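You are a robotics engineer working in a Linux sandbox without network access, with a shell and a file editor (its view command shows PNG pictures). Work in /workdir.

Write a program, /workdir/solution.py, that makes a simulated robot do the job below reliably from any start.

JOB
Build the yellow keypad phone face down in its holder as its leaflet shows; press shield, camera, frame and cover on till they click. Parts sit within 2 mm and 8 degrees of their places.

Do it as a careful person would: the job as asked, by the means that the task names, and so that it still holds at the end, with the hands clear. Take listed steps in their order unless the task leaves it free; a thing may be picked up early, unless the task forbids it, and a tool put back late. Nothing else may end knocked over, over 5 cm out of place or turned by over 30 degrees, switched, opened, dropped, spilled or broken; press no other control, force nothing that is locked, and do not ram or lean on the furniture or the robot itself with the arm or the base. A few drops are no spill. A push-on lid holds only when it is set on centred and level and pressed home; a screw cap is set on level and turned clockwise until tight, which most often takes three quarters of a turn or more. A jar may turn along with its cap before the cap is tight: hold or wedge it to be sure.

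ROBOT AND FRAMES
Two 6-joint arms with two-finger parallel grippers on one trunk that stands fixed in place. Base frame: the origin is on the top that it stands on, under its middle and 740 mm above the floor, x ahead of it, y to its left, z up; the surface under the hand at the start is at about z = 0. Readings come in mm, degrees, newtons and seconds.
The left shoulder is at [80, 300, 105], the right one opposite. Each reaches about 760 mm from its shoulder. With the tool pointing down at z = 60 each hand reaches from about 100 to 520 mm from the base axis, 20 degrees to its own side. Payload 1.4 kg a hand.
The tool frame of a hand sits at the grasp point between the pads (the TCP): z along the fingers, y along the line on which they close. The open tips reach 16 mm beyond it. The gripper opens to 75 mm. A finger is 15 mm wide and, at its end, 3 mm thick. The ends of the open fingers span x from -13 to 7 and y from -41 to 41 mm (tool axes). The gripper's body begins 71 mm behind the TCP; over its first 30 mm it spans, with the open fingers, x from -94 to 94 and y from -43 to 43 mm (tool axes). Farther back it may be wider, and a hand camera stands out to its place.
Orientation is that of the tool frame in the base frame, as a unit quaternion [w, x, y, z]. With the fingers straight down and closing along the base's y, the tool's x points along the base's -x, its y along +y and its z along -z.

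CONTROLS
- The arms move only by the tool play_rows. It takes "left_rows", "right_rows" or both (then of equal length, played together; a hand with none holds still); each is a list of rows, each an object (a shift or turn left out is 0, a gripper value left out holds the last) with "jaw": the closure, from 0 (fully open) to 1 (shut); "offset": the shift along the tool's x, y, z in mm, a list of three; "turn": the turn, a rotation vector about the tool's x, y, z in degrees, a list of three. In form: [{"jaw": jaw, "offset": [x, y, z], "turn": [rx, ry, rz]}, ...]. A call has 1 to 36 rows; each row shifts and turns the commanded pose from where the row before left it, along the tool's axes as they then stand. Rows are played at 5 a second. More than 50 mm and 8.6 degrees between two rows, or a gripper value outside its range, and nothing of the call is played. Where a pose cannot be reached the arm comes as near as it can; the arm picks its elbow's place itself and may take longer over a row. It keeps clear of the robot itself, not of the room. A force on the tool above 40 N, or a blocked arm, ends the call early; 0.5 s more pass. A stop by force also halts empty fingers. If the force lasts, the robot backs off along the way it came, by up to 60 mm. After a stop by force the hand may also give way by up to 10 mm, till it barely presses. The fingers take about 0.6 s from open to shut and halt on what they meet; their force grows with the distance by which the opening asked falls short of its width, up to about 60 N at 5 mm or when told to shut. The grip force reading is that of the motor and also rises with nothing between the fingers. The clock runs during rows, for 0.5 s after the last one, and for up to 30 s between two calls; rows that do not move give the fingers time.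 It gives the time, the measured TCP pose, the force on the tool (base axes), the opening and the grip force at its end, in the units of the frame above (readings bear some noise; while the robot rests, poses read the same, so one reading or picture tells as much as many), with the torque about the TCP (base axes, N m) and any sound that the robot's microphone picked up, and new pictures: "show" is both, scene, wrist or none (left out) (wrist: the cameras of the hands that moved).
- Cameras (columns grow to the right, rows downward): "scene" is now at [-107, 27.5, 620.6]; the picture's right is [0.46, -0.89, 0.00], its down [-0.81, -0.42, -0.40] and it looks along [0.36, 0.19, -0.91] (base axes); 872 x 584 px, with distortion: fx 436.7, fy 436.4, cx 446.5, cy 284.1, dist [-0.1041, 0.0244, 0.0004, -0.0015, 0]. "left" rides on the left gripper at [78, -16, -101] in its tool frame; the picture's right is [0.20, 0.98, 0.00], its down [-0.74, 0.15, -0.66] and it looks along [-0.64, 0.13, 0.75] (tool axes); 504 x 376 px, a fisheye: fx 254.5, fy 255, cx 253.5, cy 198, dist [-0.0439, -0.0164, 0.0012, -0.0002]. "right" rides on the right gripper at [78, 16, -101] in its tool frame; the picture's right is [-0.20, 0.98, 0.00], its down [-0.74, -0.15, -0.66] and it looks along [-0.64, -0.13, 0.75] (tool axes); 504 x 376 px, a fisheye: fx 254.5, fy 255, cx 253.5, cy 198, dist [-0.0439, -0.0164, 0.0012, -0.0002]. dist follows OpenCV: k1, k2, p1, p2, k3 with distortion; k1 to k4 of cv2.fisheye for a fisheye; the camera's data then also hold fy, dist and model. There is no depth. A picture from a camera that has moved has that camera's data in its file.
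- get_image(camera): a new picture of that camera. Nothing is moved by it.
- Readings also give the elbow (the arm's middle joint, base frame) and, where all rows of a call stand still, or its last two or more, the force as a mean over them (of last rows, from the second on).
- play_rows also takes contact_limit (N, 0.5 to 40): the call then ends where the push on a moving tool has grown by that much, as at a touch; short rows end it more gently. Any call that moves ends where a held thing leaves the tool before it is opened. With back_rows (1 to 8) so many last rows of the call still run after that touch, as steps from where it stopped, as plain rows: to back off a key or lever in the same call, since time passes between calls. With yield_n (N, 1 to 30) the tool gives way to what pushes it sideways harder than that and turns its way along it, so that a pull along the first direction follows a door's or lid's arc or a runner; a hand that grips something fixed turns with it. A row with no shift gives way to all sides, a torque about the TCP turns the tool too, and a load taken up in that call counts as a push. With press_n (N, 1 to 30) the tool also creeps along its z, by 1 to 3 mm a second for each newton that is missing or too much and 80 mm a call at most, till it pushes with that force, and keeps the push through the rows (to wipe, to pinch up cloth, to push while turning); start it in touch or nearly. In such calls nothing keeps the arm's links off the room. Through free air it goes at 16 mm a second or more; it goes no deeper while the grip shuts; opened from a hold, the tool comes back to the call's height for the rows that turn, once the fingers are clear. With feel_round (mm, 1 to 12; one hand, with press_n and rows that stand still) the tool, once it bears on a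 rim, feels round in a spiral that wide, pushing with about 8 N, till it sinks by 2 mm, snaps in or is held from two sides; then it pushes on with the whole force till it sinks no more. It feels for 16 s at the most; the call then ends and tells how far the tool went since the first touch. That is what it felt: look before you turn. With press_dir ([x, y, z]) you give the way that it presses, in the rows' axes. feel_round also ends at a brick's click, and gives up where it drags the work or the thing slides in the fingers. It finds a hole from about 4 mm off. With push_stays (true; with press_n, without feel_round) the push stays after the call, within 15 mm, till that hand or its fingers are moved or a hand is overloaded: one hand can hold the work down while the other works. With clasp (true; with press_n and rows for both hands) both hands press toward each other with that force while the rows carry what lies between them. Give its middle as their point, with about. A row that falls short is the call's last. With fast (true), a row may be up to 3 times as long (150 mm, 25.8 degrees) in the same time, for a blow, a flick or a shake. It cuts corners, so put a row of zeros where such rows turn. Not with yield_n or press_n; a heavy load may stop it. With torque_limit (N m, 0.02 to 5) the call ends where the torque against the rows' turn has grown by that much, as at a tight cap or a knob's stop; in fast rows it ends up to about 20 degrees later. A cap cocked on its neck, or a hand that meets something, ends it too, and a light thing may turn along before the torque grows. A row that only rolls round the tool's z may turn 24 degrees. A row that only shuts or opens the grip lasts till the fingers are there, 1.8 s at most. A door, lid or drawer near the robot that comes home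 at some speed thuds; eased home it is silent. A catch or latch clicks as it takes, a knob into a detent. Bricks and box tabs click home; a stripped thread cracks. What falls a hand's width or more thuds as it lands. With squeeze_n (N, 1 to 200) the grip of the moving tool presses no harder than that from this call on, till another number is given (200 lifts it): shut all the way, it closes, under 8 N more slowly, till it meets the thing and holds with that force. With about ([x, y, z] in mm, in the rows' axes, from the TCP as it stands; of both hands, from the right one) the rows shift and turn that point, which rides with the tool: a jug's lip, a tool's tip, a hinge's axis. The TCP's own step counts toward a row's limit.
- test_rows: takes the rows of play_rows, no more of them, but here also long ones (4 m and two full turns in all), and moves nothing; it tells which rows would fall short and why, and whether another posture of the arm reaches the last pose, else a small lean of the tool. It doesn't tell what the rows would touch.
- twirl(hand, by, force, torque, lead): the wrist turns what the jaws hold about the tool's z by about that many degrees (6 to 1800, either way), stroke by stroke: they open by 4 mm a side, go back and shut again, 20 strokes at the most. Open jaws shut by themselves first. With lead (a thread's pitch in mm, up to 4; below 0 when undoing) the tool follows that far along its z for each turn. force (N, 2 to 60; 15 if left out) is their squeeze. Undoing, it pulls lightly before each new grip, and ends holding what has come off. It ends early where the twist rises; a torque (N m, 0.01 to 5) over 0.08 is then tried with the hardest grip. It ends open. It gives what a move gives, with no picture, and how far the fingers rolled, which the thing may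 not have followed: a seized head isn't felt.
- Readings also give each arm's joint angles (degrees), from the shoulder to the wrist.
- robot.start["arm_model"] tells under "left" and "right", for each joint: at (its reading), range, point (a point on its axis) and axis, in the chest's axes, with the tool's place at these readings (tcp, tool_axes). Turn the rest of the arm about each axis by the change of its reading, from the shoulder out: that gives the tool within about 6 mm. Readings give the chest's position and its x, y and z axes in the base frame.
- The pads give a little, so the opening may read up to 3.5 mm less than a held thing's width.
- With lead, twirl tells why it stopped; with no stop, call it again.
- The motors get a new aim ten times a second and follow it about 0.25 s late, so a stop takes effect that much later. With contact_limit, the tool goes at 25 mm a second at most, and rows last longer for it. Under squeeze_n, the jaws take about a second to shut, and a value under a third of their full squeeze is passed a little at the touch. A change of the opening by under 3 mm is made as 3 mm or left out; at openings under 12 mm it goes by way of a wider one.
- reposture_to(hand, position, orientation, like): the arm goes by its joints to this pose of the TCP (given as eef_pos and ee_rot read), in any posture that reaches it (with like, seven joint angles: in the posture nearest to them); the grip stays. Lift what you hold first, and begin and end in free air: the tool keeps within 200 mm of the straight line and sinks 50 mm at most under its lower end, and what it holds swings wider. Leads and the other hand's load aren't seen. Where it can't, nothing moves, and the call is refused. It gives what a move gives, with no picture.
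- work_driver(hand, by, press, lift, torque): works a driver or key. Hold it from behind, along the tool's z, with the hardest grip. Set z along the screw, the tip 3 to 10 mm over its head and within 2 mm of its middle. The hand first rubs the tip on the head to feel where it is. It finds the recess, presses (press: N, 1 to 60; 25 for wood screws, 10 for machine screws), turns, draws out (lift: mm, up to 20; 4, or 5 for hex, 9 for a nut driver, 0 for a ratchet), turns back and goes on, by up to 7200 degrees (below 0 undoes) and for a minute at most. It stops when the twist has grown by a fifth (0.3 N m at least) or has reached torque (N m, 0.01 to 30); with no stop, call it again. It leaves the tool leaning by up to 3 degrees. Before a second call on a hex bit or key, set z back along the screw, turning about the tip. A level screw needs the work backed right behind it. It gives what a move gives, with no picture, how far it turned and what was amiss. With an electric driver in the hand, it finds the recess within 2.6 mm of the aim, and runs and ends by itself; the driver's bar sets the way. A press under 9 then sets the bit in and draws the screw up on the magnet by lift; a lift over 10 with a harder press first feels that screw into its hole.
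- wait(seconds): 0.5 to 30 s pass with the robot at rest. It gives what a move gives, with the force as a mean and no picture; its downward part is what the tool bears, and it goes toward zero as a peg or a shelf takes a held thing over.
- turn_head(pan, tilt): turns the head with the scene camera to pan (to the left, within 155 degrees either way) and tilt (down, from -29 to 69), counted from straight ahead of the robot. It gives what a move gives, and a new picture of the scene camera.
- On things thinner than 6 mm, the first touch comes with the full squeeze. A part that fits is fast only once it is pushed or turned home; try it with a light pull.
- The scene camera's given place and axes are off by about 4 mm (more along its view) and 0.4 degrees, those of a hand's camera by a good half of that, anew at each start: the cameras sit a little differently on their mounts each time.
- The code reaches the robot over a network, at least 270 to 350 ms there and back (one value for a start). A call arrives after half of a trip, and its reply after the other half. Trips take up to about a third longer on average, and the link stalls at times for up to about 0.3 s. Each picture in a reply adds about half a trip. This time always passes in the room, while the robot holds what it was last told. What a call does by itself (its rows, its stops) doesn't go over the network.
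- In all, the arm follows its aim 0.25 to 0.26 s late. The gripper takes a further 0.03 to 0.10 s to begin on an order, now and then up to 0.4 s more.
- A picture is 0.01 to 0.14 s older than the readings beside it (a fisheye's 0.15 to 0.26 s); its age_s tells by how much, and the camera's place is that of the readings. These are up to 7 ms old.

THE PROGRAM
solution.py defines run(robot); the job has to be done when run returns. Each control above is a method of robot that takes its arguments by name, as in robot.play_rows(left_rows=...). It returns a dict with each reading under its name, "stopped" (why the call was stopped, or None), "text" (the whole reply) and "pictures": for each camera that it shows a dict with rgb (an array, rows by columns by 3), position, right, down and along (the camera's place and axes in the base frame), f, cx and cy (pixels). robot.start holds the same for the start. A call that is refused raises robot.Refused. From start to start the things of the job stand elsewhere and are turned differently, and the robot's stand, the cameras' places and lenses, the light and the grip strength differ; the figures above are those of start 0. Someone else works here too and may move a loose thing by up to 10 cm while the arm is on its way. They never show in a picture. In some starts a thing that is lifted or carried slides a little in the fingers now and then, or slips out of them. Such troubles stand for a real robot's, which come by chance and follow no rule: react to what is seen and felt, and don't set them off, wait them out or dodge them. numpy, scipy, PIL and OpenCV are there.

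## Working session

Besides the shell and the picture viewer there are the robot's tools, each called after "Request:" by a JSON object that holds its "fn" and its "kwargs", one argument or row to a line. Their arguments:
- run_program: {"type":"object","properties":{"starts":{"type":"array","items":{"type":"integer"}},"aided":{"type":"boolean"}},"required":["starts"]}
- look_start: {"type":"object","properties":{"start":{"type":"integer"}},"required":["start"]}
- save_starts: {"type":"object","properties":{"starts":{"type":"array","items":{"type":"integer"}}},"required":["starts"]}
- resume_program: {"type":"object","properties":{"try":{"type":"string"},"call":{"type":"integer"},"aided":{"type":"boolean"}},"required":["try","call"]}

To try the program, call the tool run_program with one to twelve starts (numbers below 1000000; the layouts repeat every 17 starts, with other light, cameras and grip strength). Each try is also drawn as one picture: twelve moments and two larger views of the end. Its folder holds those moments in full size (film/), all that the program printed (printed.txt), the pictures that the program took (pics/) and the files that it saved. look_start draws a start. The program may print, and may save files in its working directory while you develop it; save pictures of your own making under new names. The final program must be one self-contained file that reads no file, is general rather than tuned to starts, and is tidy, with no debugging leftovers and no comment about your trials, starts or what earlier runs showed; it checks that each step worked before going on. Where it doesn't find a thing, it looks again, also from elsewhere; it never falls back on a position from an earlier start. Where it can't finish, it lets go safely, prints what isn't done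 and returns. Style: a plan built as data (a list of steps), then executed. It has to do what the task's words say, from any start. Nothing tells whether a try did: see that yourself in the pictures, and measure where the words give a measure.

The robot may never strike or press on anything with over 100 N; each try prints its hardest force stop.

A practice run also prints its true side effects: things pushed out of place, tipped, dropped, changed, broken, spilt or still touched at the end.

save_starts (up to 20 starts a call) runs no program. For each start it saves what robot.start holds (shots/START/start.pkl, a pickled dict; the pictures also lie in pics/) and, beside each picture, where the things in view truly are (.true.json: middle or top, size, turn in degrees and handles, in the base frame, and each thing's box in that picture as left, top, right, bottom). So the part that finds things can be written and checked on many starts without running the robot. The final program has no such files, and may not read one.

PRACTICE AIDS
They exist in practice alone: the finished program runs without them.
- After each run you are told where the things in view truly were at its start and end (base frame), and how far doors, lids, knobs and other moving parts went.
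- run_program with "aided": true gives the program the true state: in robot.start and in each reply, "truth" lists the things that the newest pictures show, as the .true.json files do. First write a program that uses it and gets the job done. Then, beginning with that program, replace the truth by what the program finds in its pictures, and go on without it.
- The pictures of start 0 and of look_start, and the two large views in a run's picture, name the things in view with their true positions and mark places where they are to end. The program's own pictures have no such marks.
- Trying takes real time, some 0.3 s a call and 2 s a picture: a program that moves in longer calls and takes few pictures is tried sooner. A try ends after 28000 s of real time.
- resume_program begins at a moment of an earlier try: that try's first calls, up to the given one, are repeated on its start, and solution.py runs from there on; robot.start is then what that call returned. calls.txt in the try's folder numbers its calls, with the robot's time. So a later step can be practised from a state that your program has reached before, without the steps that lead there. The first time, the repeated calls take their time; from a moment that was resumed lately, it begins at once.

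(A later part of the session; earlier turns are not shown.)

```bash
cd /workdir/dev; cat src/0_head.py src/a_geom.py src/b_shape.py src/c_vision.py
```

```text
"""Builds the yellow keypad phone face down in its holder, in the order of its leaflet.

Drawn models of the parts are aligned with the cameras' pictures. A Kalman filter holds the poses of all
things together with the errors of the arms' readings, so each look also calibrates the arm that took it.
Lengths are in mm, angles in degrees and forces in N.
"""
import contextlib
import copy
import functools
import itertools
from collections import Counter, deque
from dataclasses import dataclass, replace

import cv2
import numpy as np
from scipy.spatial.transform import Rotation
# ---------------------------------------------------------------- geometry


def turn(axis, degrees):
    """Rotation matrix about a named axis or a unit vector."""
    vector = np.eye(3)["xyz".index(axis)] if isinstance(axis, str) else np.asarray(axis, float)
    return cv2.Rodrigues(vector * np.radians(degrees))[0]


def rotvec(rotation):
    """Rotation vector in degrees."""
    return Rotation.from_matrix(rotation).as_rotvec(degrees=True)


def pose(position=(0, 0, 0), rotation=None):
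    matrix = np.eye(4)
    matrix[:3, 3] = position
    if rotation is not None:
        matrix[:3, :3] = rotation
    return matrix


def flat(x, y, z, yaw=0.0):
    """A level pose."""
    return pose((x, y, z), turn("z", yaw))


def raised(place, rise):
    return pose((0, 0, rise)) @ place


def inv(matrix):
    return pose(-matrix[:3, :3].T @ matrix[:3, 3], matrix[:3, :3].T)


def carry(matrix, points):
    return np.asarray(points, float) @ matrix[:3, :3].T + matrix[:3, 3]


def nudge(step):
    """The pose of a small step: shift in mm, then rotation vector in degrees."""
    return pose(step[:3], turn(step[3:], 1.0))


def step_of(matrix):
    return np.r_[matrix[:3, 3], rotvec(matrix[:3, :3])]


def yaw_of(matrix):
    return np.degrees(np.arctan2(matrix[1, 0] - matrix[0, 1], matrix[0, 0] + matrix[1, 1]))


def tilt_of(matrix):
    return np.degrees(np.arccos(np.clip(abs(matrix[2, 2]), 0, 1)))


def wrap(degrees, period=360.0):
    return (degrees + period / 2) % period - period / 2


def upright(axes):
    """The rotation nearest to three rounded axes."""
    left, _, right = np.linalg.svd(np.array(axes, float).T)
    return left @ right


def skew(v):
    return np.array([[0, -v[2], v[1]], [v[2], 0, -v[0]], [-v[1], v[0], 0]])


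def adjoint(matrix):
    """Turns a small step of a pose's frame into the same step of its parent frame."""
    rotation = matrix[:3, :3]
    lever = skew(matrix[:3, 3]) @ rotation * np.pi / 180
    return np.block([[rotation, lever], [np.zeros((3, 3)), rotation]])
# ---------------------------------------------------------------- shapes


def box(x, y, width, length, low, high, colour, radius=0.0):
    """An upright prism over a rectangle, with rounded corners if a radius is given."""
    outline = []
    for quarter, (sx, sy) in enumerate([(1, 1), (-1, 1), (-1, -1), (1, -1)]):
        for angle in np.radians(90 * quarter + np.linspace(0, 90, 5 if radius else 1)):
            outline.append((x + sx * (width / 2 - radius) + radius * np.cos(angle),
                            y + sy * (length / 2 - radius) + radius * np.sin(angle)))
    return [(np.array(outline), low, high, colour)]


def disc(x, y, diameter, low, high, colour):
    angles = np.linspace(0, 2 * np.pi, 14, endpoint=False)
    return [(np.c_[x + diameter / 2 * np.cos(angles), y + diameter / 2 * np.sin(angles)], low, high, colour)]


def panel(x, y, width, low, high, colour):
    """An upright patch of colour that faces -y."""
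    return [(np.array([(x - width / 2, y), (x + width / 2, y)]), low, high, colour)]


def ring(outer, inner):
    """The wall between two outlines that have the same number of corners."""
    (out, low, high, colour), (hole, *_) = outer[0], inner[0]
    return [(np.r_[out, out[:1], hole[:1], hole[::-1]], low, high, colour)]


def guides(x, y, width, length, leg_x, leg_y, thick, low, high, colour):
    """Four corner brackets round a seat."""
    prisms = []
    for sx in (-1, 1):
        for sy in (-1, 1):
            prisms += box(x + sx * (width - leg_x) / 2, y + sy * (length + thick) / 2, leg_x, thick, low, high, colour)
            prisms += box(x + sx * (width + thick) / 2, y + sy * (length - leg_y) / 2, thick, leg_y, low, high, colour)
    return prisms


def moved(prisms, x, y, z, yaw=0.0):
    spin = turn("z", yaw)[:2, :2]
    return [(outline @ spin.T + (x, y), low + z, high + z, colour) for outline, low, high, colour in prisms]


class Shape:
    """Prisms broken into coloured faces, in the order in which a view from above paints them."""

    def __init__(self, prisms, level=None):
        self.level = np.median([high for _, _, high, _ in prisms]) if level is None else level
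        floors = sorted({high for outline, _, high, _ in prisms if np.ptp(outline, axis=0).min() > 20})
        faces = []
        for order, (outline, low, high, colour) in enumerate(prisms):
            top, side = colour[:3], np.multiply(colour[:3], colour[3] if len(colour) > 3 else 0.8)
            solid, edges = len(outline) > 2, list(zip(outline.tolist(), np.roll(outline, -1, axis=0).tolist()))
            if solid:
                faces.append(((high, 1, order), np.c_[outline, np.full(len(outline), high)], top, (0, 0, 1)))
            cuts = [low] + [z for z in floors if low < z < high] + [high] if high > low else []
            for z0, z1 in zip(cuts, cuts[1:]):
                for (ax, ay), (bx, by) in edges if solid else edges[:1]:
                    corners = [(ax, ay, z0), (bx, by, z0), (bx, by, z1), (ax, ay, z1)]
                    faces.append(((z1 if solid else np.inf, 0, order), corners, side, (by - ay, ax - bx, 0)))
        faces.sort(key=lambda face: face[0])
        self.points = np.concatenate([face[1] for face in faces])
        self.ends = np.cumsum([0] + [len(face[1]) for face in faces])
        self.normals = np.array([face[3] for face in faces], float)
        self.low, self.high = self.points.min(0), self.points.max(0)
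        squares = self.normals ** 2 / ((self.normals ** 2).sum(1, keepdims=True) + 1e-9)
        heights = np.add.reduceat(self.points[:, 2], self.ends[:-1]) / np.diff(self.ends)
        self.inks = (np.c_[[face[2] for face in faces], np.full(len(faces), 255)].tolist(),
                     np.c_[255 * squares[:, :2], 6 * heights].tolist())
# ---------------------------------------------------------------- pictures

OPPONENT = np.array([[0.22, 0.22, 0.22], [0.7, -0.7, 0.0], [0.35, 0.35, -0.7]], np.float32)
FINE = 3        # a model is painted this much finer than it is compared
SOFT = 1.1      # the lens's blur in pixels
CREASE = 0.18    # how much light is lost for each mm that a spot lies under its surroundings
HALO = 4.0      # how far those surroundings reach
RIDGE = 3.0     # how firmly the sides keep their usual brightness
TRUST = 0.1     # neighbouring cells are far from independent witnesses


class Picture:
    """One picture with its lens; `hidden` marks the pixels that show nothing of the table."""

    def __init__(self, data, camera):
        self.camera = camera
        self.rgb = np.asarray(data["rgb"], np.float32)
        self.read = pose(data["position"], upright([data["right"], data["down"], data["along"]]))
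        self.focal = np.array([data["f"], data.get("fy", data["f"])])
        self.centre = np.array([data["cx"], data["cy"]])
        self.dist = np.array(data["dist"], float)
        self.fisheye = data["model"] == "fisheye"
        self.hidden = np.zeros(self.rgb.shape[:2], np.uint8)
        if self.fisheye:
            rows, columns = np.indices(self.hidden.shape)
            self.hidden[np.hypot(columns - self.centre[0], rows - self.centre[1]) > 0.93 * self.focal[0]] = 1

    def project(self, points):
        """Pixels of points given in the camera's frame."""
        k = self.dist
        if self.fisheye:
            radius = np.hypot(points[..., 0], points[..., 1]) + 1e-9
            angle = np.minimum(np.arctan2(radius, points[..., 2]), 1.4)
            a2 = angle * angle
            bent = angle * (1 + a2 * (k[0] + a2 * (k[1] + a2 * (k[2] + a2 * k[3]))))
            return points[..., :2] * (bent / radius)[..., None] * self.focal + self.centre
        depth = np.maximum(points[..., 2], 1.0)
        x, y = np.clip(points[..., 0] / depth, -1.6, 1.6), np.clip(points[..., 1] / depth, -1.6, 1.6)
        r2 = x * x + y * y
        bent = 1 + r2 * (k[0] + r2 * (k[1] + r2 * k[4]))
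        return np.stack([x * bent + 2 * k[2] * x * y + k[3] * (r2 + 2 * x * x),
                         y * bent + k[2] * (r2 + 2 * y * y) + 2 * k[3] * x * y], -1) * self.focal + self.centre

    def outline(self, points):
        """The pixels covered by the convex hull of points given in the camera's frame."""
        hull = cv2.convexHull((points[:, :2] / np.maximum(points[:, 2:], 1.0)).astype(np.float32))[:, 0]
        edge = np.concatenate([np.linspace(a, b, 8, endpoint=False) for a, b in zip(hull, np.roll(hull, -1, 0))])
        pixels = self.project(np.c_[edge, np.ones(len(edge))])
        return cv2.fillPoly(np.zeros_like(self.hidden), [np.round(pixels * 16).astype(np.int32)], 1, shift=4)


@dataclass
class Painting:
    """A model on a sheet; all values are weighted by the share of the cell that it covers."""
    colours: np.ndarray
    cover: np.ndarray
    sides: np.ndarray       # upright faces that look along x and along y
    heights: np.ndarray


class Sheet:
    """A rectangle of a level plane in some thing's frame, on which picture and model are compared."""

    def __init__(self, low, high, level, cell):
        self.cell, self.level = cell, level
        self.size = (np.ceil((np.subtract(high[:2], low[:2])) / cell / 4) * 4).astype(int)
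        self.origin = (np.add(high[:2], low[:2]) - (self.size - 1) * cell) / 2

    def points(self, stride, rim=0):
        """The middles of blocks of cells."""
        x, y = ((np.arange(-rim, n // stride + rim) * stride + (stride - 1) / 2) * self.cell + o
                for n, o in zip(self.size, self.origin))
        return np.stack(np.broadcast_arrays(x[None, :], y[:, None], self.level), -1)

    def sample(self, picture, thing, hidden=None):
        """The picture laid on the sheet and where it is valid; `thing` is in the camera's frame."""
        pixels = picture.project(carry(thing, self.points(4, rim=1))).astype(np.float32)
        pixels = np.ascontiguousarray(cv2.resize(pixels, None, fx=4, fy=4)[4:-4, 4:-4])
        hidden = picture.hidden if hidden is None else picture.hidden | hidden
        image = cv2.remap(picture.rgb, pixels, None, cv2.INTER_LINEAR, borderMode=cv2.BORDER_REPLICATE)
        valid = cv2.remap(1 - hidden, pixels, None, cv2.INTER_NEAREST)
        return image, valid.astype(np.float32)

    def paint(self, shape, eye, place=None):
        """The shape as seen from the eye."""
        place = np.eye(4) if place is None else place
        points = carry(place, shape.points)
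        spots = eye[:2] + (points[:, :2] - eye[:2]) * ((eye[2] - self.level) / np.maximum(eye[2] - points[:, 2:], 5))
        spots = np.round((((spots - self.origin) / self.cell + 0.5) * FINE - 0.5) * 16).astype(np.int32)
        facing = np.einsum("ij,ij->i", shape.normals, carry(inv(place), eye) - shape.points[shape.ends[:-1]]) > 0
        facing &= (np.maximum.reduceat(spots, shape.ends[:-1]) > 0).all(1)
        facing &= (np.minimum.reduceat(spots, shape.ends[:-1]) < self.size * FINE * 16).all(1)
        layers = []
        for inks in shape.inks:
            canvas = np.zeros((self.size[1] * FINE, self.size[0] * FINE, len(inks[0])), np.uint8)
            for face in np.flatnonzero(facing):
                cv2.fillPoly(canvas, [spots[shape.ends[face]:shape.ends[face + 1]]], inks[face], shift=4)
            layers.append(cv2.resize(canvas, tuple(self.size), interpolation=cv2.INTER_AREA).astype(np.float32))
        cover = layers[0][..., 3] / 255
        return Painting(layers[0][..., :3], cover, layers[1][..., :2] / 255, layers[1][..., 2] / 6 - float(inv(place)[2, 3]) * cover)


def blur(image, sigma):
    return cv2.GaussianBlur(image, (0, 0), sigma, borderType=cv2.BORDER_REPLICATE)


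def spread(image, weight, sigma):
    """Local weighted mean of an image."""
    return blur(image * weight[..., None], sigma) / (blur(weight, sigma) + 1e-4)[..., None]


def contrast(image, valid, floor=2.5):
    """Edges of brightness and colour, each scaled to the contrast around it."""
    colours = image @ OPPONENT.T
    band = spread(colours, valid, 0.8) - spread(colours, valid, 3.0)
    energy = blur((band * band).sum(-1) * valid, 3.5) / (blur(valid, 3.5) + 1e-4)
    return band * (valid / np.sqrt(energy + floor * floor))[..., None]


def grain(image, valid, floor=1.5):
    """The way the edges run, whatever their sign: a vector at twice their angle, 1 long where they are clear."""
    gy, gx = np.gradient(spread(image @ OPPONENT.T, valid, 0.6), axis=(0, 1))
    xx, yy, xy = (gx * gx).sum(-1), (gy * gy).sum(-1), (gx * gy).sum(-1)
    return np.dstack([xx - yy, 2 * xy]) * (~grow(valid < 0.5, 1) / (xx + yy + floor * floor))[..., None]


def outline_grain(cover):
    """The grain of a painting's outline, weighted by its sharpness, and the way that it faces in quarter turns."""
    gy, gx = np.gradient(blur(cover, 0.7))
    return np.dstack([gx * gx - gy * gy, 2 * gx * gy]), np.round(np.arctan2(gy, gx) / np.pi * 2) % 4


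def agreement(one, other):
    """Local correlation of two contrast images."""
    return blur((one * other).sum(-1), 3.0) / np.sqrt(
        blur((one * one).sum(-1), 3.0) * blur((other * other).sum(-1), 3.0) + 1e-2)


def grow(mask, cells):
    kernel = cv2.getStructuringElement(cv2.MORPH_ELLIPSE, (2 * cells + 1, 2 * cells + 1))
    return cv2.dilate(mask.astype(np.uint8), kernel).astype(bool)


def lit(colours, inside, image):
    """Colours in the light that the picture shows round each cell."""
    shown, painted = (cv2.blur(layer * inside[..., None], (31, 31)) for layer in (image, colours))
    gain = (shown + 0.05 * shown.mean((0, 1)) + 1e-3) / (painted + 0.05 * painted.mean((0, 1)) + 1e-3)
    mean = gain.mean(-1, keepdims=True)
    return colours * np.clip(gain, mean / 1.15, mean * 1.15)


def dress(front, back, image, valid, cell, soft):
    """The painted thing in the picture's light before what is behind it, and what is behind it alone."""
    through = 1 - front.cover
    outside = ~grow(front.cover + (back.cover if back else 0) > 0.01, 3) * valid
    mean = (image * outside[..., None]).sum((0, 1)) / (outside.sum() + 1e-3)
    bare = spread(image - mean, outside, 4.0) + mean
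    heights = front.heights + (back.heights * through if back else 0)
    shade = np.exp(-CREASE * np.clip(blur(heights, HALO / cell) - heights, 0, 1.5))[..., None]
    if back:
        clear = (back.cover > 0.99) * ~grow(front.cover > 0.01, 1) * valid
        bare = lit(back.colours * shade, clear, image) + bare * (1 - back.cover[..., None])
    colours = lit(front.colours * shade, (front.cover > 0.99) * valid, image)
    model = blur(np.minimum(colours + bare * through[..., None], 255), soft)
    shares = np.dstack([front.cover - front.sides.sum(-1), front.sides]) / (front.cover[..., None] + 1e-3)
    brightness = colours.mean(-1, keepdims=True)
    basis = (blur(brightness * shares, soft) * valid[..., None]).reshape(-1, 3)
    ridge = RIDGE * float(brightness.max() + 1) ** 2 * np.eye(3)
    gains = np.linalg.solve(basis.T @ basis + ridge, basis.T @ (image - model).mean(-1).ravel())
    colours *= 1 + (shares @ gains.astype(np.float32))[..., None]
    return blur(np.minimum(colours + bare * through[..., None], 255), soft), blur(np.minimum(bare, 255), soft)


def tone_of(shown, meant):
    """1 where a colour in a picture may be the one that is meant, in some light; else 0."""
    tint = np.log((shown + 10) / (meant + 10))
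    return np.exp(-(tint.std(-1) / 0.22) ** 4 - ((tint.mean(-1) + 0.35) / 1.3) ** 4)


def likeness(front, image, valid, soft):
    """How well an image shows a painting's inner pattern, its outline and its colour; each 1 at best."""
    whole = (front.cover > 0.99).astype(np.float32)
    inside, painted = whole * valid * (blur(front.cover, soft) >= 0.8), spread(front.colours, whole, soft)
    seen, drawn = ((spread(colours, inside, 0.6) - spread(colours, inside, 3.0)) * inside[..., None]
                   for colours in (image @ OPPONENT.T, painted @ OPPONENT.T))
    shown, meant = ((colours * inside[..., None]).sum((0, 1)) / (inside.sum() + 1e-3) for colours in (image, painted))
    light = shown.sum() / (meant.sum() + 1e-3)
    shared, power = (seen * drawn).sum(), (drawn * drawn).sum()
    pattern = shared / np.sqrt((seen * seen).sum() * power + 1e-3) * np.clip(2 * shared / (power * light + 1e-3), 0, 1)
    outline, facing = outline_grain(front.cover)
    support, weight = (grain(image, valid) * outline).sum(-1), np.linalg.norm(outline, axis=-1) * ~grow(valid < 0.5, 1)
    sides = [support[facing == way].sum() / weight[facing == way].sum() for way in range(4)
             if weight[facing == way].sum() > 0.04 * weight.sum()]
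    return pattern, (support.sum() / (weight.sum() + 1e-6) + min(sides, default=0)) / 2, tone_of(shown, meant)


def preference(picture, shapes, place):
    """By how much the first of two shapes with the same outline explains a picture better than the second."""
    cell = 0.7 * np.linalg.norm(place[:3, 3]) / picture.focal[0]
    sheet, soft = Sheet(shapes[0].low - 12, shapes[0].high + 12, shapes[0].level, cell), SOFT / 0.7
    image, valid = sheet.sample(picture, place)
    fronts = [sheet.paint(shape, inv(place)[:3, 3]) for shape in shapes]
    inside = valid * (blur(np.minimum(fronts[0].cover, fronts[1].cover), soft) > 0.9)
    one, other, seen = ((colours - spread(colours, inside, 3.5)) @ OPPONENT.T * inside[..., None]
                        for colours in [dress(front, None, image, valid, cell, soft)[0] for front in fronts] + [image])
    return float(((other - seen) ** 2).sum() - ((one - seen) ** 2).sum()), float(((one - other) ** 2).sum())


@dataclass
class Fit:
    place: np.ndarray        # the thing's pose in the camera's frame
    information: np.ndarray  # what the picture told about that pose
    match: float = 0.0       # 1 where picture and model agree fully
    seen: float = 0.0        # the share of the thing's edges that is in view
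    pattern: float = 0.0
    outline: float = 0.0
    tone: float = 0.0
    surprise: float = 0.0    # how far it lies from the guess, in standard deviations
    taken: bool = False      # whether the map has accepted it

    @property
    def likeness(self):
        """How surely it is this thing and no other."""
        return (self.pattern + self.outline) / 2 * min(1.0, self.seen / 0.6)


def fit(picture, shape, guess, doubt, cell, start=None, hidden=None, window=None, backdrop=None, rounds=9):
    """Aligns a shape with the picture.

    `guess` is its pose in the camera's frame and `doubt` the covariance of that guess in its own frame.
    `backdrop` is the shape and pose of what it lies on.
    """
    low, high = (shape.low, shape.high) if window is None else window
    margin = 10 * cell + 0.8 * max(shape.high[2] - shape.level, min(shape.level - shape.low[2], 8))
    sheet = Sheet(np.subtract(low, margin), np.add(high, margin), shape.level, cell)
    blocks = sheet.points(4).reshape(-1, 3)
    thing, firm = guess if start is None else start, np.linalg.inv(doubt)
    soft = max(0.5, SOFT * np.linalg.norm(carry(thing, blocks.mean(0))) / picture.focal[0] / cell)
    for index in range(rounds):
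        eye = inv(thing)[:3, 3]
        if index % 3 == 0:
            front = sheet.paint(shape, eye)
        back = backdrop and sheet.paint(backdrop[0], eye, inv(thing) @ backdrop[1])
        image, valid = sheet.sample(picture, thing, hidden)
        if back:
            ceiling = shape.high[2] + 2 + np.abs((inv(backdrop[1]) @ thing)[2, :2]) @ shape.high[:2]
            valid *= ~grow(back.heights > ceiling, 1)
        model, bare = dress(front, back, image, valid, cell, soft)
        seen, drawn, use = contrast(image, valid), contrast(model, valid), grow(front.cover > 0.01, 3) * ~grow(valid < 0.5, 1)
        weight = use * (0.03 + np.clip(agreement(seen, drawn), 0, 1) ** 2)
        gy, gx = np.gradient(drawn, axis=(0, 1))
        error = drawn - seen
        sums = np.stack([(a * b).sum(-1) * weight for a, b in
                         ((gx, gx), (gx, gy), (gy, gy), (gx, error), (gy, error))], -1).astype(np.float32)
        sums = sums.reshape(sheet.size[1] // 4, 4, sheet.size[0] // 4, 4, 5).sum((1, 3)).reshape(-1, 5)
        keep = sums[:, 0] + sums[:, 2] > 1e-4
        sums, spots = sums[keep], blocks[keep]
        motion = np.zeros((len(spots), 3, 6))
        motion[:, :, :3] = np.eye(3)
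        motion[:, :, 3:] = np.cross(np.eye(3)[None], spots[:, None]).transpose(0, 2, 1) * np.pi / 180
        slant = (spots - eye)[:, :2] / (spots - eye)[:, 2:]
        flow = (motion[:, :2] - slant[..., None] * motion[:, 2:]) / cell
        information = np.einsum("nia,nij,njb->ab", flow, sums[:, [[0, 1], [1, 2]]], flow, optimize=True) * TRUST
        pull = np.einsum("nia,ni->a", flow, sums[:, 3:]) * TRUST
        step = np.linalg.solve(information + firm, 1.3 * pull - firm @ step_of(inv(guess) @ thing))
        thing = thing @ nudge(step)
        if index >= 3 and np.abs(flow @ step).max(initial=0) < 0.06:
            break
    if backdrop:
        bare = contrast(bare, valid)
        seen, drawn = seen - bare, drawn - bare
    power = (drawn * drawn).sum(-1) * use
    match = (agreement(seen, drawn) * power).sum() / (power.sum() + 1e-3)
    edges = np.abs(np.gradient(front.colours, axis=(0, 1))).sum((0, 3)).clip(0, 60)
    share = (valid * edges).sum() / (edges.sum() + 1e-3)
    return Fit(thing, information, float(match), float(share), *likeness(front, image, valid, soft))


def search(picture, shape, guess, reach, yaws, cell, hidden=None, count=1, lean=np.eye(4)):
    """Slides and turns a shape, leaning as given, in the plane of a guess; the best (score, pose) pairs, best first."""
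    radius = np.hypot(*np.maximum(-shape.low, shape.high)[:2]) + 6 * cell
    field = Sheet(np.full(2, -reach - radius), np.full(2, reach + radius), shape.level, cell)
    image, valid = field.sample(picture, guess, hidden)
    if not valid.any():
        return []
    seen, edges = contrast(image, valid), grain(image, valid)
    energy = (seen * seen).sum(-1) + 0.35
    eye = inv(guess)[:3, 3]
    soft = max(0.4, SOFT * np.linalg.norm(eye) / picture.focal[0] / cell)
    found, tone, core = [], None, (int(0.35 * (shape.high - shape.low)[:2].min() / cell) * 2 + 1,) * 2
    for yaw in yaws:
        posture = flat(0, 0, 0, yaw) @ lean
        extent = np.minimum(np.abs(carry(posture, shape.points)).max(0) + 5 * cell, radius)
        patch = Sheet(-extent, extent, shape.level, cell)
        front = patch.paint(shape, eye, posture)
        inside, outline = (front.cover > 0.99).astype(np.float32), outline_grain(front.cover)[0]
        drawn = contrast(spread(front.colours, inside, soft), inside)
        power = (drawn * drawn).sum(-1) + 1e-6
        level = np.maximum(cv2.matchTemplate(energy, power / power.sum(), cv2.TM_CCORR), 0.35)
        scores = 0.55 * cv2.matchTemplate(seen, drawn / max(power.sum(), 30), cv2.TM_CCORR) / np.sqrt(level)
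        scores += 0.45 * cv2.matchTemplate(edges, outline / (np.linalg.norm(outline, axis=-1).sum() + 1e-6), cv2.TM_CCORR)
        rows, columns = np.indices(scores.shape)
        if tone is None:
            meant = cv2.blur(spread(front.colours, inside, soft), core)[patch.size[1] // 2, patch.size[0] // 2]
            tone = 0.4 + 0.6 * tone_of(cv2.blur(image, core), meant)
        scores *= tone[rows + patch.size[1] // 2, columns + patch.size[0] // 2]
        x, y = columns * cell + field.origin[0] - patch.origin[0], rows * cell + field.origin[1] - patch.origin[1]
        scores[np.maximum(np.abs(x), np.abs(y)) > reach] = -1
        for _ in range(count):
            best = np.unravel_index(scores.argmax(), scores.shape)
            found.append((float(scores[best]), guess @ pose((x[best], y[best], 0)) @ posture))
            scores[np.hypot(x - x[best], y - y[best]) < radius / 2] = -1
    distinct = []
    for score, thing in sorted(found, key=lambda pair: -pair[0]):
        if all(np.linalg.norm(thing[:3, 3] - other[:3, 3]) > radius / 2 for _, other in distinct):
            distinct.append((score, thing))
    return distinct[:count]
```

```bash
cd /workdir/dev; cat src/g_hand.py src/h_sight.py src/i_bench.py
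```

```text
# ---------------------------------------------------------------- the hands

DRAG = np.array([0.37, 0.09, 0.48, 0.42, 0.48, 0.46])   # friction: how far each joint trails its command
REACH_DRAG = 0.0021                                     # and the shoulder farther, for each mm that the hand reaches out
SAG = np.array([0, 0.08, 0.13, 0, 0, 0])                # how far each joint hangs under its command
STIFFNESS = np.radians([80, 80, 80, 20, 20, 20])        # N m for a degree
# Errors of an arm's readings: joint offsets, joint gains per 100 degrees, the foot's pose, and what those leave over.
OFFSET, GAIN, FOOT, LOOSE = slice(0, 6), slice(6, 12), slice(12, 18), slice(18, 24)
LOOSE_DOUBT = np.array([0.5, 0.5, 0.45, 0.15, 0.15, 0.12]) ** 2
ARM_DOUBT = np.diag(np.r_[np.array([0.4, 0.4, 0.5, 2.2, 1.8, 2.2] + [0.5] * 6 + [15, 15, 15, 0.2, 0.3, 0.2]) ** 2, LOOSE_DOUBT])
OPEN = 75.0
WRIST = (44, 0, 258)        # in the hand's frame
SHOULDER, ROLL, FINE_JOINTS = np.eye(6)[1], np.eye(6)[5], [1, 3, 4, 5]


class Trouble(Exception):
    """Something did not go as it should, and may be tried again."""


class Gone(Trouble):
    """A part is not where the map has it."""


class Missed(Trouble):
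    """A grasp did not take."""


class Stuck(Exception):
    """A step cannot be done."""


class Hand:
    """One arm with its gripper and camera. Goals are true poses, as far as the map knows them."""

    def __init__(self, robot, world, side):
        self.robot, self.world, self.side, self.camera = robot, world, side, side + " camera"
        self.chain = Chain(robot.start, side)
        self.angles, self.extra_drag = self.chain.rest, np.zeros(6)
        self.foot, self.holding, self.clicks = self.chain.points[0, :2], None, 0
        self.anchor(self.angles - SAG)
        self.slot = world.reserve(side, ARM_DOUBT)
        world.arms[side] = self
        world.state[self.slot][[OFFSET.start + 1, FOOT.start + 4]] = 0.7, -0.9
        world.measure(None, side, self.chain.home, (1.5, 1.5, 2.5, 50, 50, 50))
        mount = inv(self.chain.home) @ Picture(robot.start["pictures"][side], self.camera).read
        world.put(self.camera, side, mount, doubt_of(1.6, 1.6, 2.2, 0.2, 0.2, 0.2))
        world.put(side + " fingers", side, np.eye(4), np.zeros((6, 6)))
        self.note(robot.start)

    def true_pose(self, angles=None):
        """The hand's pose at these readings, and how it depends on the arm's errors."""
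        angles = self.angles if angles is None else angles
        errors, travel = self.world.state[self.slot], (angles - self.chain.rest) / 100
        angles = angles + errors[OFFSET] + errors[GAIN] * travel
        foot = pose(self.chain.points[0])
        place = foot @ nudge(errors[FOOT]) @ inv(foot) @ self.chain.hand(angles) @ nudge(errors[LOOSE])
        slope = self.chain.jacobian(angles)
        return place, np.hstack([slope, slope * travel, adjoint(inv(place) @ foot), np.eye(6)])

    @property
    def place(self):
        return self.true_pose()[0]

    def readings_for(self, goal):
        """The joint readings at which the hand truly has this pose, or None."""
        angles = self.chain.solve(goal)
        for _ in range(3):
            if angles is not None:
                angles = self.chain.solve(goal @ inv(self.true_pose(angles)[0]) @ self.chain.hand(angles), angles)
        return angles

    def reaches(self, goal):
        return self.chain.room(self.readings_for(goal)) > 2.5

    def permits(self, goal):
        """Whether the robot lets the hand come down to this pose without meeting itself."""
        angles = self.readings_for(goal)
        rows = copy.copy(self).rows([self.over(angles, max(0.0, 110 - goal[2, 3])), angles], pace=4)
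        return "every row is in reach" in self.robot.test_rows(**{self.side + "_rows": rows})["text"]

    def bearing(self, point):
        return np.degrees(np.arctan2(point[1] - self.foot[1], point[0] - self.foot[0]))

    def distance(self, point):
        return np.linalg.norm(point[:2] - self.foot)

    def note(self, reply):
        """Takes in the readings; the position, which is given more finely, refines the angles."""
        angles = np.array(reply[self.side + "_joint angles"])[self.chain.joints]
        miss = carry(HAND @ inv(self.chain.hand(angles)), reply[self.side + "_eef_pos"])
        angles = angles + np.linalg.pinv(self.chain.jacobian(angles, inv(HAND))[:3]) @ miss
        share = 0.7 * np.exp(-np.linalg.norm(angles - self.angles) / 60) if (angles != self.angles).any() else 1.0
        self.world.fade(np.arange(len(self.world.state))[self.slot][LOOSE], share, LOOSE_DOUBT)
        self.reply, self.angles, self.width = reply, angles, reply[self.side + "_width"]
        self.clicks += "snap" in reply.get("text", "")

    def anchor(self, aim):
        """Takes the robot's command to stand at these joint angles."""
        self.aim, self.command = aim, self.chain.hand(aim) @ inv(HAND)

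    def drag(self, angles):
        return DRAG + SHOULDER * REACH_DRAG * self.distance(carry(self.chain.hand(angles), (0, 0, 130))) + self.extra_drag

    def stretch(self, place):
        """What it costs that the arm is nearly straight with the hand in this pose: it then moves less finely."""
        wrist = carry(place, WRIST)
        span = np.hypot(self.distance(wrist) - 20, wrist[2] - self.chain.points[1, 2])
        return np.interp(span, (428, 445, 465, 483, 497, 516), (0, 3, 13, 32, 70, 200))

    def rows(self, aims, pace):
        """Rows that take the command through these joint angles, with the height changing evenly."""
        rows = []
        for aim in aims:
            start, end = self.chain.hand(self.aim), self.chain.hand(aim)
            way = [self.chain.hand(self.aim + share * (aim - self.aim)) for share in np.linspace(0, 1, 5)]
            legs = 4 * np.array([step_of(inv(one) @ other) for one, other in zip(way, way[1:])])
            count = int(max(np.linalg.norm(legs[:, :3], axis=1).max() / 38, np.linalg.norm(legs[:, 3:], axis=1).max() / 7,
                            np.abs(aim - self.aim).max() / 9) / pace) + 1
            for share in np.arange(1, count + 1) / count:
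                there = self.chain.hand(self.aim + share * (aim - self.aim))
                there[2, 3] = start[2, 3] + share * (end[2, 3] - start[2, 3])
                step = step_of(inv(self.command) @ there @ inv(HAND))
                offset, spin = step[:3].round(1), step[3:].round(2)
                rows.append({"offset": offset.tolist(), "turn": spin.tolist()})
                self.command = self.command @ nudge(np.r_[offset, spin])
            self.aim = aim
        return rows

    def play(self, aims, pace=1.0, opening=None, look=False, **options):
        rows = self.rows(aims, pace)
        if opening is not None:
            rows[0]["jaw"] = float(np.clip(1 - opening / OPEN, 0, 1))
        for first in range(0, len(rows), 36):
            show = {"show": "wrist"} if look and first + 36 >= len(rows) else {}
            self.note(self.robot.play_rows(**{self.side + "_rows": rows[first:first + 36]}, **show, **options))
            if self.reply["stopped"] or "out of reach" in self.reply["text"]:
                self.anchor(self.angles)
                raise Trouble(f"the {self.side} arm stopped short: {self.reply['stopped'] or 'out of reach'}")

    def drive(self, angles, by_way_of=(), **options):
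        """Takes the joints to these readings: each is led by its friction's lag, then left at ease."""
        way = angles - (by_way_of[-1] if len(by_way_of) else self.angles)
        far, moving = np.abs(way) > 1.0, np.abs(way) > 0.03
        edge = angles - SAG + np.sign(way) * self.drag(angles) * moving
        lead_in = [edge - way * min(0.5, 2.0 / np.abs(way).max())] if np.abs(way).max() > 2.5 else []
        self.play([stop - SAG for stop in by_way_of] + lead_in + [edge] * 3 + [angles - SAG], **options)
        miss = (self.angles - angles) * (np.abs(way) > 2.5 if len(by_way_of) else moving)
        near_miss = np.clip(miss, -0.5, 0.5)
        self.anchor(self.aim + np.where(far, 0.5 * np.clip(miss, -3, 3), 0.4 * near_miss))
        self.extra_drag = np.where(far, 0.7 * self.extra_drag, np.clip(self.extra_drag - 0.25 * near_miss * np.sign(way), -0.15, 0.2))

    def slopes(self, angles=None):
        """The hand's pose, and how its x, y, z and yaw in the base frame change with each joint."""
        place, slope = self.true_pose(angles)
        return place, np.vstack([place[:3, :3] @ slope[:3, OFFSET], place[2, :3] @ slope[3:, OFFSET]])

    def shoulder(self, rise, angles=None):
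        """The change of the readings by which the shoulder alone raises the hand by so much."""
        return SHOULDER * rise / self.slopes(angles)[1][2, 1]

    def over(self, angles, rise):
        """The readings at which the hand stands higher by so much: straight up, or else by the shoulder alone."""
        straight = self.readings_for(raised(self.true_pose(angles)[0], rise))
        return straight if self.chain.room(straight) > 2.5 else angles + self.shoulder(rise, angles)

    def stance(self, goal):
        angles = self.readings_for(goal)
        if self.chain.room(angles) < 1.0:
            raise Trouble(f"the {self.side} hand cannot get there")
        return angles

    def rise(self, height, **options):
        self.drive(self.angles + self.shoulder(height), **options)

    def sink(self, depth, **options):
        """Lowers the hand gently by so much, to bear with about 3 N on what it meets there."""
        self.play([self.angles - SAG + self.shoulder(-depth) + SHOULDER * (self.drag(self.angles) + 0.5)] * 4, pace=0.16, **options)

    def trim(self, goal, within, yaw_within, heights=(-np.inf, np.inf)):
        """Nudges shoulder and wrist toward the goal, unless the hand is near enough. Tells whether it was.

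        While the hand is within `heights` of the goal, only the place counts where the shoulder would set it down.
        """
        angles = self.angles.copy()
        for _ in range(3):
            place, slope = self.slopes(angles)
            error = np.r_[goal[:3, 3] - place[:3, 3], rotvec(goal[:3, :3] @ place[:3, :3].T)[2]]
            angles[FINE_JOINTS] += np.linalg.solve(slope[:, FINE_JOINTS], error)
        change = angles - self.angles
        shifts = np.linalg.norm(slope[:2], axis=0) * np.abs(change)
        level = heights[0] <= self.place[2, 3] - goal[2, 3] <= heights[1]
        wanted = np.array([False, not level, False, shifts[3] > within, shifts[4] > within, abs(change[5]) > yaw_within])
        if wanted.any():
            self.drive(self.angles + change * wanted, look=True)
        return not wanted.any()

    def ease(self):
        """The command that takes the strain off the hand and leaves it where it is."""
        return self.angles - SAG + SHOULDER * 0.3

    def leaning(self, force):
        """The command with which the hand, where it stands, pushes with this force."""
        torques = self.slopes()[1][:3].T @ force * 180 / np.pi / 1000
        return self.angles - SAG + torques / STIFFNESS + SHOULDER * self.drag(self.angles)

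    def grip(self, opening, squeeze=200, look=False):
        """Opens or shuts the fingers and waits for them."""
        rows = [{"jaw": float(np.clip(1 - opening / OPEN, 0, 1))}, {}]
        for _ in range(3):
            self.note(self.robot.play_rows(**{self.side + "_rows": rows}, squeeze_n=squeeze, **{"show": "wrist"} if look else {}))
            if abs(self.width - opening) < 3 or self.reply[self.side + "_grasp_force"] > min(squeeze, 20) / 2:
                break

    def picture(self):
        """The picture of the last reply, or else a new one, with the gripper marked as hidden."""
        reply = self.reply if self.side in (self.reply.get("pictures") or {}) else self.robot.get_image(camera=self.side)
        picture = Picture(reply["pictures"][self.side], self.camera)
        hand = self.world.pose(self.side, self.camera)
        picture.hidden |= picture.outline(carry(hand, PALM))
        picture.fingers = np.zeros_like(picture.hidden)
        for side in (-1, 1):
            sections = [np.c_[finger_section(z, self.width, side), np.full(4, z)] for z in FINGER_SECTIONS[:, 0]]
            for pair in zip(sections, sections[1:]):
                picture.fingers |= picture.outline(carry(hand, np.vstack(pair)))
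        return picture
# ---------------------------------------------------------------- looking

VIEW_DOUBT = doubt_of(0.12, 0.12, 0.2, 0.12, 0.12, 0.06)     # what no single picture can get better than
RANGE_DOUBT = 0.004                                          # and the same for its distance, as a share


def assemble(world, name, without=None):
    """The prisms of a thing with all that lies on it."""
    prisms = list(LOOKS[name])
    for child in world.children(name):
        if child != without:
            place = world.places[child]
            prisms += moved(assemble(world, child, without), *place[:3, 3], yaw_of(place))
    return prisms


def stack_of(world, name):
    """All that a thing lies in or on, from the bottom up, and the thing itself."""
    return (stack_of(world, world.parents[name]) if world.parents[name] in LOOKS else []) + [name]


def root_of(world, name):
    return stack_of(world, name)[0]


def cover_of(world, picture, name):
    """The pixels that a thing may cover."""
    shape = Shape(assemble(world, name))
    corners = [(x, y, z) for x in (shape.low[0] - 1, shape.high[0] + 1) for y in (shape.low[1] - 1, shape.high[1] + 1)
               for z in (0, shape.high[2])]
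    return picture.outline(carry(world.pose(name, picture.camera), corners))


def observe(world, picture, name, hidden, without=None, least=0.36, slack=None, over=None):
    """Aligns a thing's model with a picture and, if they match, tells the map. Returns the fit.

    With `slack`, a thing that is not where the map expects it is taken to have moved by about so much.
    `over` names what is behind a held thing.
    """
    shape = Shape(assemble(world, name, without))
    guess, slope = world.between(picture.camera, name)
    eye = inv(guess)[:3, 3]
    doubt = slope @ world.cov @ slope.T + VIEW_DOUBT + np.pad(np.outer(eye, eye), (0, 3)) * RANGE_DOUBT ** 2
    span = np.clip(220, 1.7 * eye[2], 4 * abs(eye[2]))
    low, high = np.maximum(shape.low, eye - span), np.minimum(shape.high, eye + span)
    if eye[2] < 20 or (high - low)[:2].min() < 3:
        return Fit(guess, np.zeros((6, 6)))
    pixel = np.linalg.norm(eye - np.clip(eye * (1, 1, 0), low + (high - low) / 4, high - (high - low) / 4)) / picture.focal[0]
    cell = max(0.7 * pixel, np.sqrt(np.prod((high - low)[:2]) / 60000))
    if without:
        hidden = hidden | cover_of(world, picture, without)
    root = over or root_of(world, name)
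    backdrop = None if root == name else (Shape(assemble(world, root, name)), world.pose(root, picture.camera))
    start, reach = guess, 3 * np.sqrt(doubt[0, 0] + doubt[1, 1] + doubt[2, 2] / 2)
    if reach > 9 * cell:
        turns = 2 * np.sqrt(doubt[5, 5]) * np.linspace(-1, 1, 5) if doubt[5, 5] > 2 else [0]
        for _, start in search(picture, shape, guess, reach, turns, max(2 * cell, reach / 30), hidden):
            pass
    if reach > 4 * cell:
        start = fit(picture, shape, guess, doubt, 2 * cell, start, hidden, (low, high), backdrop, 6).place
    found = fit(picture, shape, guess, doubt, cell, start, hidden, (low, high), backdrop)
    step = step_of(inv(guess) @ found.place)
    found.surprise = np.sqrt(step @ np.linalg.solve(doubt, step))
    if slack is not None and found.seen > 0.15 and (found.match < least or found.surprise > 4.5):
        world.loosen(name, slack)
        return observe(world, picture, name, hidden, without, least, over=over)
    found.taken = found.match > least and found.seen > 0.15 and found.surprise < 7
    if found.taken:
        world.learn(slope, doubt, step, found.information)
    return found


def observe_fingers(world, hand):
    """Learns how the hand's camera sits on its mount from the look of the empty fingers."""
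    picture, shape = hand.picture(), Shape(fingers_look(hand.width), FINGER_SECTIONS[0, 0])
    guess, slope = world.between(hand.camera, hand.side + " fingers")
    doubt = slope @ world.cov @ slope.T + doubt_of(0.15, 0.1, 0.25, 0.02, 0.02, 0.02)
    window = ((-10, -hand.width / 2 - 12), (42, hand.width / 2 + 12))
    found = fit(picture, shape, guess, doubt, 1.2, window=window)
    found = fit(picture, shape, guess, doubt, 0.5, found.place, window=window)
    if found.match > 0.8:
        world.learn(slope, doubt, step_of(inv(guess) @ found.place), found.information)
    return found


def fixture_at(world, place, margin):
    """The holder or rack that a pose lies on or close by, or None."""
    gaps = {name: (np.abs((inv(world.pose(name)) @ place)[:2, 3]) - LOOKS[name][0][0].max(0)).max() for name in FIXTURES}
    name = min(gaps, key=gaps.get)
    return name if gaps[name] < margin else None


def radius_of(name):
    return np.hypot(*PARTS[name].size[:2]) / 2


def underside(name, inset=0.0):
    """A grid of points over a part's underside."""
    x, y = np.meshgrid(*(np.linspace(inset - size / 2, size / 2 - inset, 2 + int(size / 2)) for size in PARTS[name].size[:2]))
    return np.c_[x.ravel(), y.ravel(), np.zeros(x.size)]


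class Relief:
    """How high the things on the map stand over the table, each a millimetre wider than it is."""
    CORNER, CELL = np.array([0.0, -750.0]), 0.5

    def __init__(self, world, *without):
        self.heights = np.zeros((3000, 1400), np.float32)
        places = {name: world.pose(name) for name in LOOKS if name in world.places and not {*without} & {*stack_of(world, name)}}
        tops = [carry(places[name], np.c_[outline, np.full(len(outline), high)]) for name in places for outline, _, high, _ in LOOKS[name]]
        for top in sorted(tops, key=lambda top: top[:, 2].max()):
            corners = np.round((top[:, :2] - self.CORNER) / self.CELL * 16).astype(np.int32)
            cv2.fillPoly(self.heights, [corners], float(top[:, 2].max()), shift=4)
        self.heights = cv2.dilate(self.heights, cv2.getStructuringElement(cv2.MORPH_ELLIPSE, (5, 5)))

    def gaps(self, place, points):
        """How high some points of a frame lie over the relief."""
        points = carry(place, points)
        x, y = np.clip(np.round((points[:, :2] - self.CORNER) / self.CELL), 0, np.array(self.heights.shape[::-1]) - 1).astype(int).T
        return points[:, 2] - self.heights[y, x]
# ---------------------------------------------------------------- moving and looking

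CLEAR = 56.0            # height at which the finger ends travel over the work
HIGH = 115.0            # height at which they clear everything else on the table
SLID = doubt_of(1.5, 0.02, 1.0, 0.05, 3, 0.05)      # in the hand's frame
SHIFTED = doubt_of(1.5, 1.5, 1.0, 3, 3, 3)


class Bench:
    """The two hands and the map, with the moves and looks that all steps share."""

    def __init__(self, robot):
        self.robot, self.world = robot, Map()
        self.hands = [Hand(robot, self.world, side) for side in ("left", "right")]
        self.active = None

    def park(self, hand):
        way = 1 if hand.side == "left" else -1
        up = hand.over(hand.angles, max(0.0, HIGH - hand.place[2, 3]))
        hand.drive(hand.stance(hand_pose((240, 485 * way, 150), 45 * way, 25)), [up])
        if self.active is hand:
            self.active = None

    def make_way(self, hand):
        if self.active not in (None, hand):
            self.park(self.active)

    def cramped(self, place):
        """Whether the gripper's body is close to the foot of an arm with the hand in this pose."""
        return place[2, 3] < 100 and min(hand.distance(carry(place, (0, 0, 100))) for hand in self.hands) < 200

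    def reaches(self, hand, goal):
        if not hand.reaches(goal):
            return False
        if self.cramped(goal):
            self.make_way(hand)
            return hand.permits(goal)
        return True

    def travel(self, hand, goal, rise, **options):
        """Up, across and down to some height over a pose, with the other hand out of the way."""
        self.make_way(hand)
        self.active, here, there = hand, hand.place, hand.stance(goal)
        cruise = HIGH if self.cramped(here) or self.cramped(goal) else np.clip(max(here[2, 3], goal[2, 3]), CLEAR, HIGH)
        stops = [hand.over(hand.angles, max(0.0, cruise - here[2, 3])), hand.over(there, max(rise, cruise - goal[2, 3]))]
        near = np.linalg.norm((goal - here)[:2, 3]) < 45 and here[2, 3] > goal[2, 3] + rise - 14 and not self.cramped(goal)
        hand.drive(hand.over(there, rise), [] if near else stops, look=True, **options)

    def hover(self, point, height, roll=0):
        """Points the nearer hand at a point from some height over it, as steeply as it can. Returns that hand."""
        for hand in sorted(self.hands, key=lambda hand: hand.distance(point) - 60 * (hand is self.active)):
            for pitch in (0, 5, 10, -10, 15, 20, -20, 25, 30, 35, 40):
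                goal = hand_pose(point, hand.bearing(point), pitch) @ flat(0, 0, height / np.cos(np.radians(pitch)), roll)
                if self.reaches(hand, goal):
                    self.travel(hand, goal, 0, opening=OPEN)
                    return hand
        raise Trouble("no hand gets over that place")

    def circle(self, hand):
        """Rolls the wrist to either side, and yields before and after each turn: the camera has then moved."""
        middle = hand.angles
        yield
        for side in (1, -1):
            angles = middle + 40 * side * ROLL
            if self.reaches(hand, hand.true_pose(angles)[0]):
                with contextlib.suppress(Trouble):
                    hand.drive(angles, look=True)
                yield

    def view(self, hand):
        """A picture of the hand's camera, whose place is corrected by the fixtures that it shows."""
        picture = hand.picture()
        picture.hidden |= grow(picture.fingers, 2)
        for name in FIXTURES:
            observe(self.world, picture, name, None)
        picture.place = self.world.pose(picture.camera)
        return picture

    def sight(self, hand, names, slack=None):
        """Looks with a hand's camera at things and at what they lie on. Returns the fit of each."""
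        world, picture = self.world, hand.picture()
        hidden = grow(picture.fingers, 2).astype(np.uint8)
        if hand.holding:
            hidden |= cover_of(world, picture, hand.holding)
        lying = [name for name in names if name != hand.holding]
        stack = stack_of(world, lying[0]) if lying else [None]
        for lower, upper in zip(stack, stack[1:]):
            observe(world, picture, lower, hidden, without=upper if len(lying) == 1 and stack[0] == "holder" else None)
        fits = {name: observe(world, picture, name, hidden, slack=slack) for name in lying}
        if hand.holding in names:
            turned = adjoint(world.pose(hand.side, hand.holding))
            fits[hand.holding] = observe(world, picture, hand.holding, grow(picture.fingers, 1).astype(np.uint8),
                                         slack=turned @ SLID @ turned.T, over=stack[0])
        return fits

    def look(self, hand, *names, slack=None):
        """Tells whether all these things are seen where they should be, unless they are out of view."""
        return all(found.taken or found.seen < 0.15 for found in self.sight(hand, names, slack).values())

    def fingertip(self, name, spot, hands=None):
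        """The hand that best reaches a spot on a thing with its shut fingers, and its pose in the thing's frame."""
        point = carry(self.world.pose(name), spot)
        options = [(hand, hand_pose(point, hand.bearing(point), pitch) @ pose((6.4 if pitch else 1, 0, 0)))
                   for hand in hands or self.hands for pitch in range(0, 31, 5)]
        costs = [tilt_of(goal) + hand.stretch(goal) + 4 * (hand is not self.active) for hand, goal in options]
        for hand, goal in (options[index] for index in np.argsort(costs)):
            if self.reaches(hand, goal):
                return hand, inv(self.world.pose(name)) @ goal
        raise Trouble(f"no hand reaches the {name}")

    def touch(self, hand, name, stand):
        """Sets the shut fingers gently on a thing, with the hand in this pose of the thing's frame."""
        def goal():
            return self.world.pose(name) @ stand

        self.travel(hand, goal(), 24, opening=0, squeeze_n=10)
        if not self.look(hand, name):
            raise Trouble(f"the {name} is not to be seen")
        hand.drive(hand.stance(goal()) + hand.shoulder(6), look=True)
        for _ in range(3):
            self.look(hand, name)
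            if hand.trim(goal(), 0.8, 10):
                break
        hand.sink(hand.place[2, 3] - goal()[2, 3] + 1, look=True)
        self.look(hand, name)
        say('  touch', name, err(hand, goal()), hand.reply[hand.side + '_contact_force'])

    def feel(self, hand, name, stand, within):
        """Takes in that the hand bears on something, and so stands as high as this pose in a thing's frame."""
        error = hand.place[2, 3] - (self.world.pose(name) @ stand)[2, 3]
        say('  feel', name, error)
        if abs(error) < within:
            place = inv(self.world.pose(name)) @ raised(hand.place, -error)
            self.world.measure(name, hand.side, place, (99, 99, 0.2, 99, 99, 99))
```

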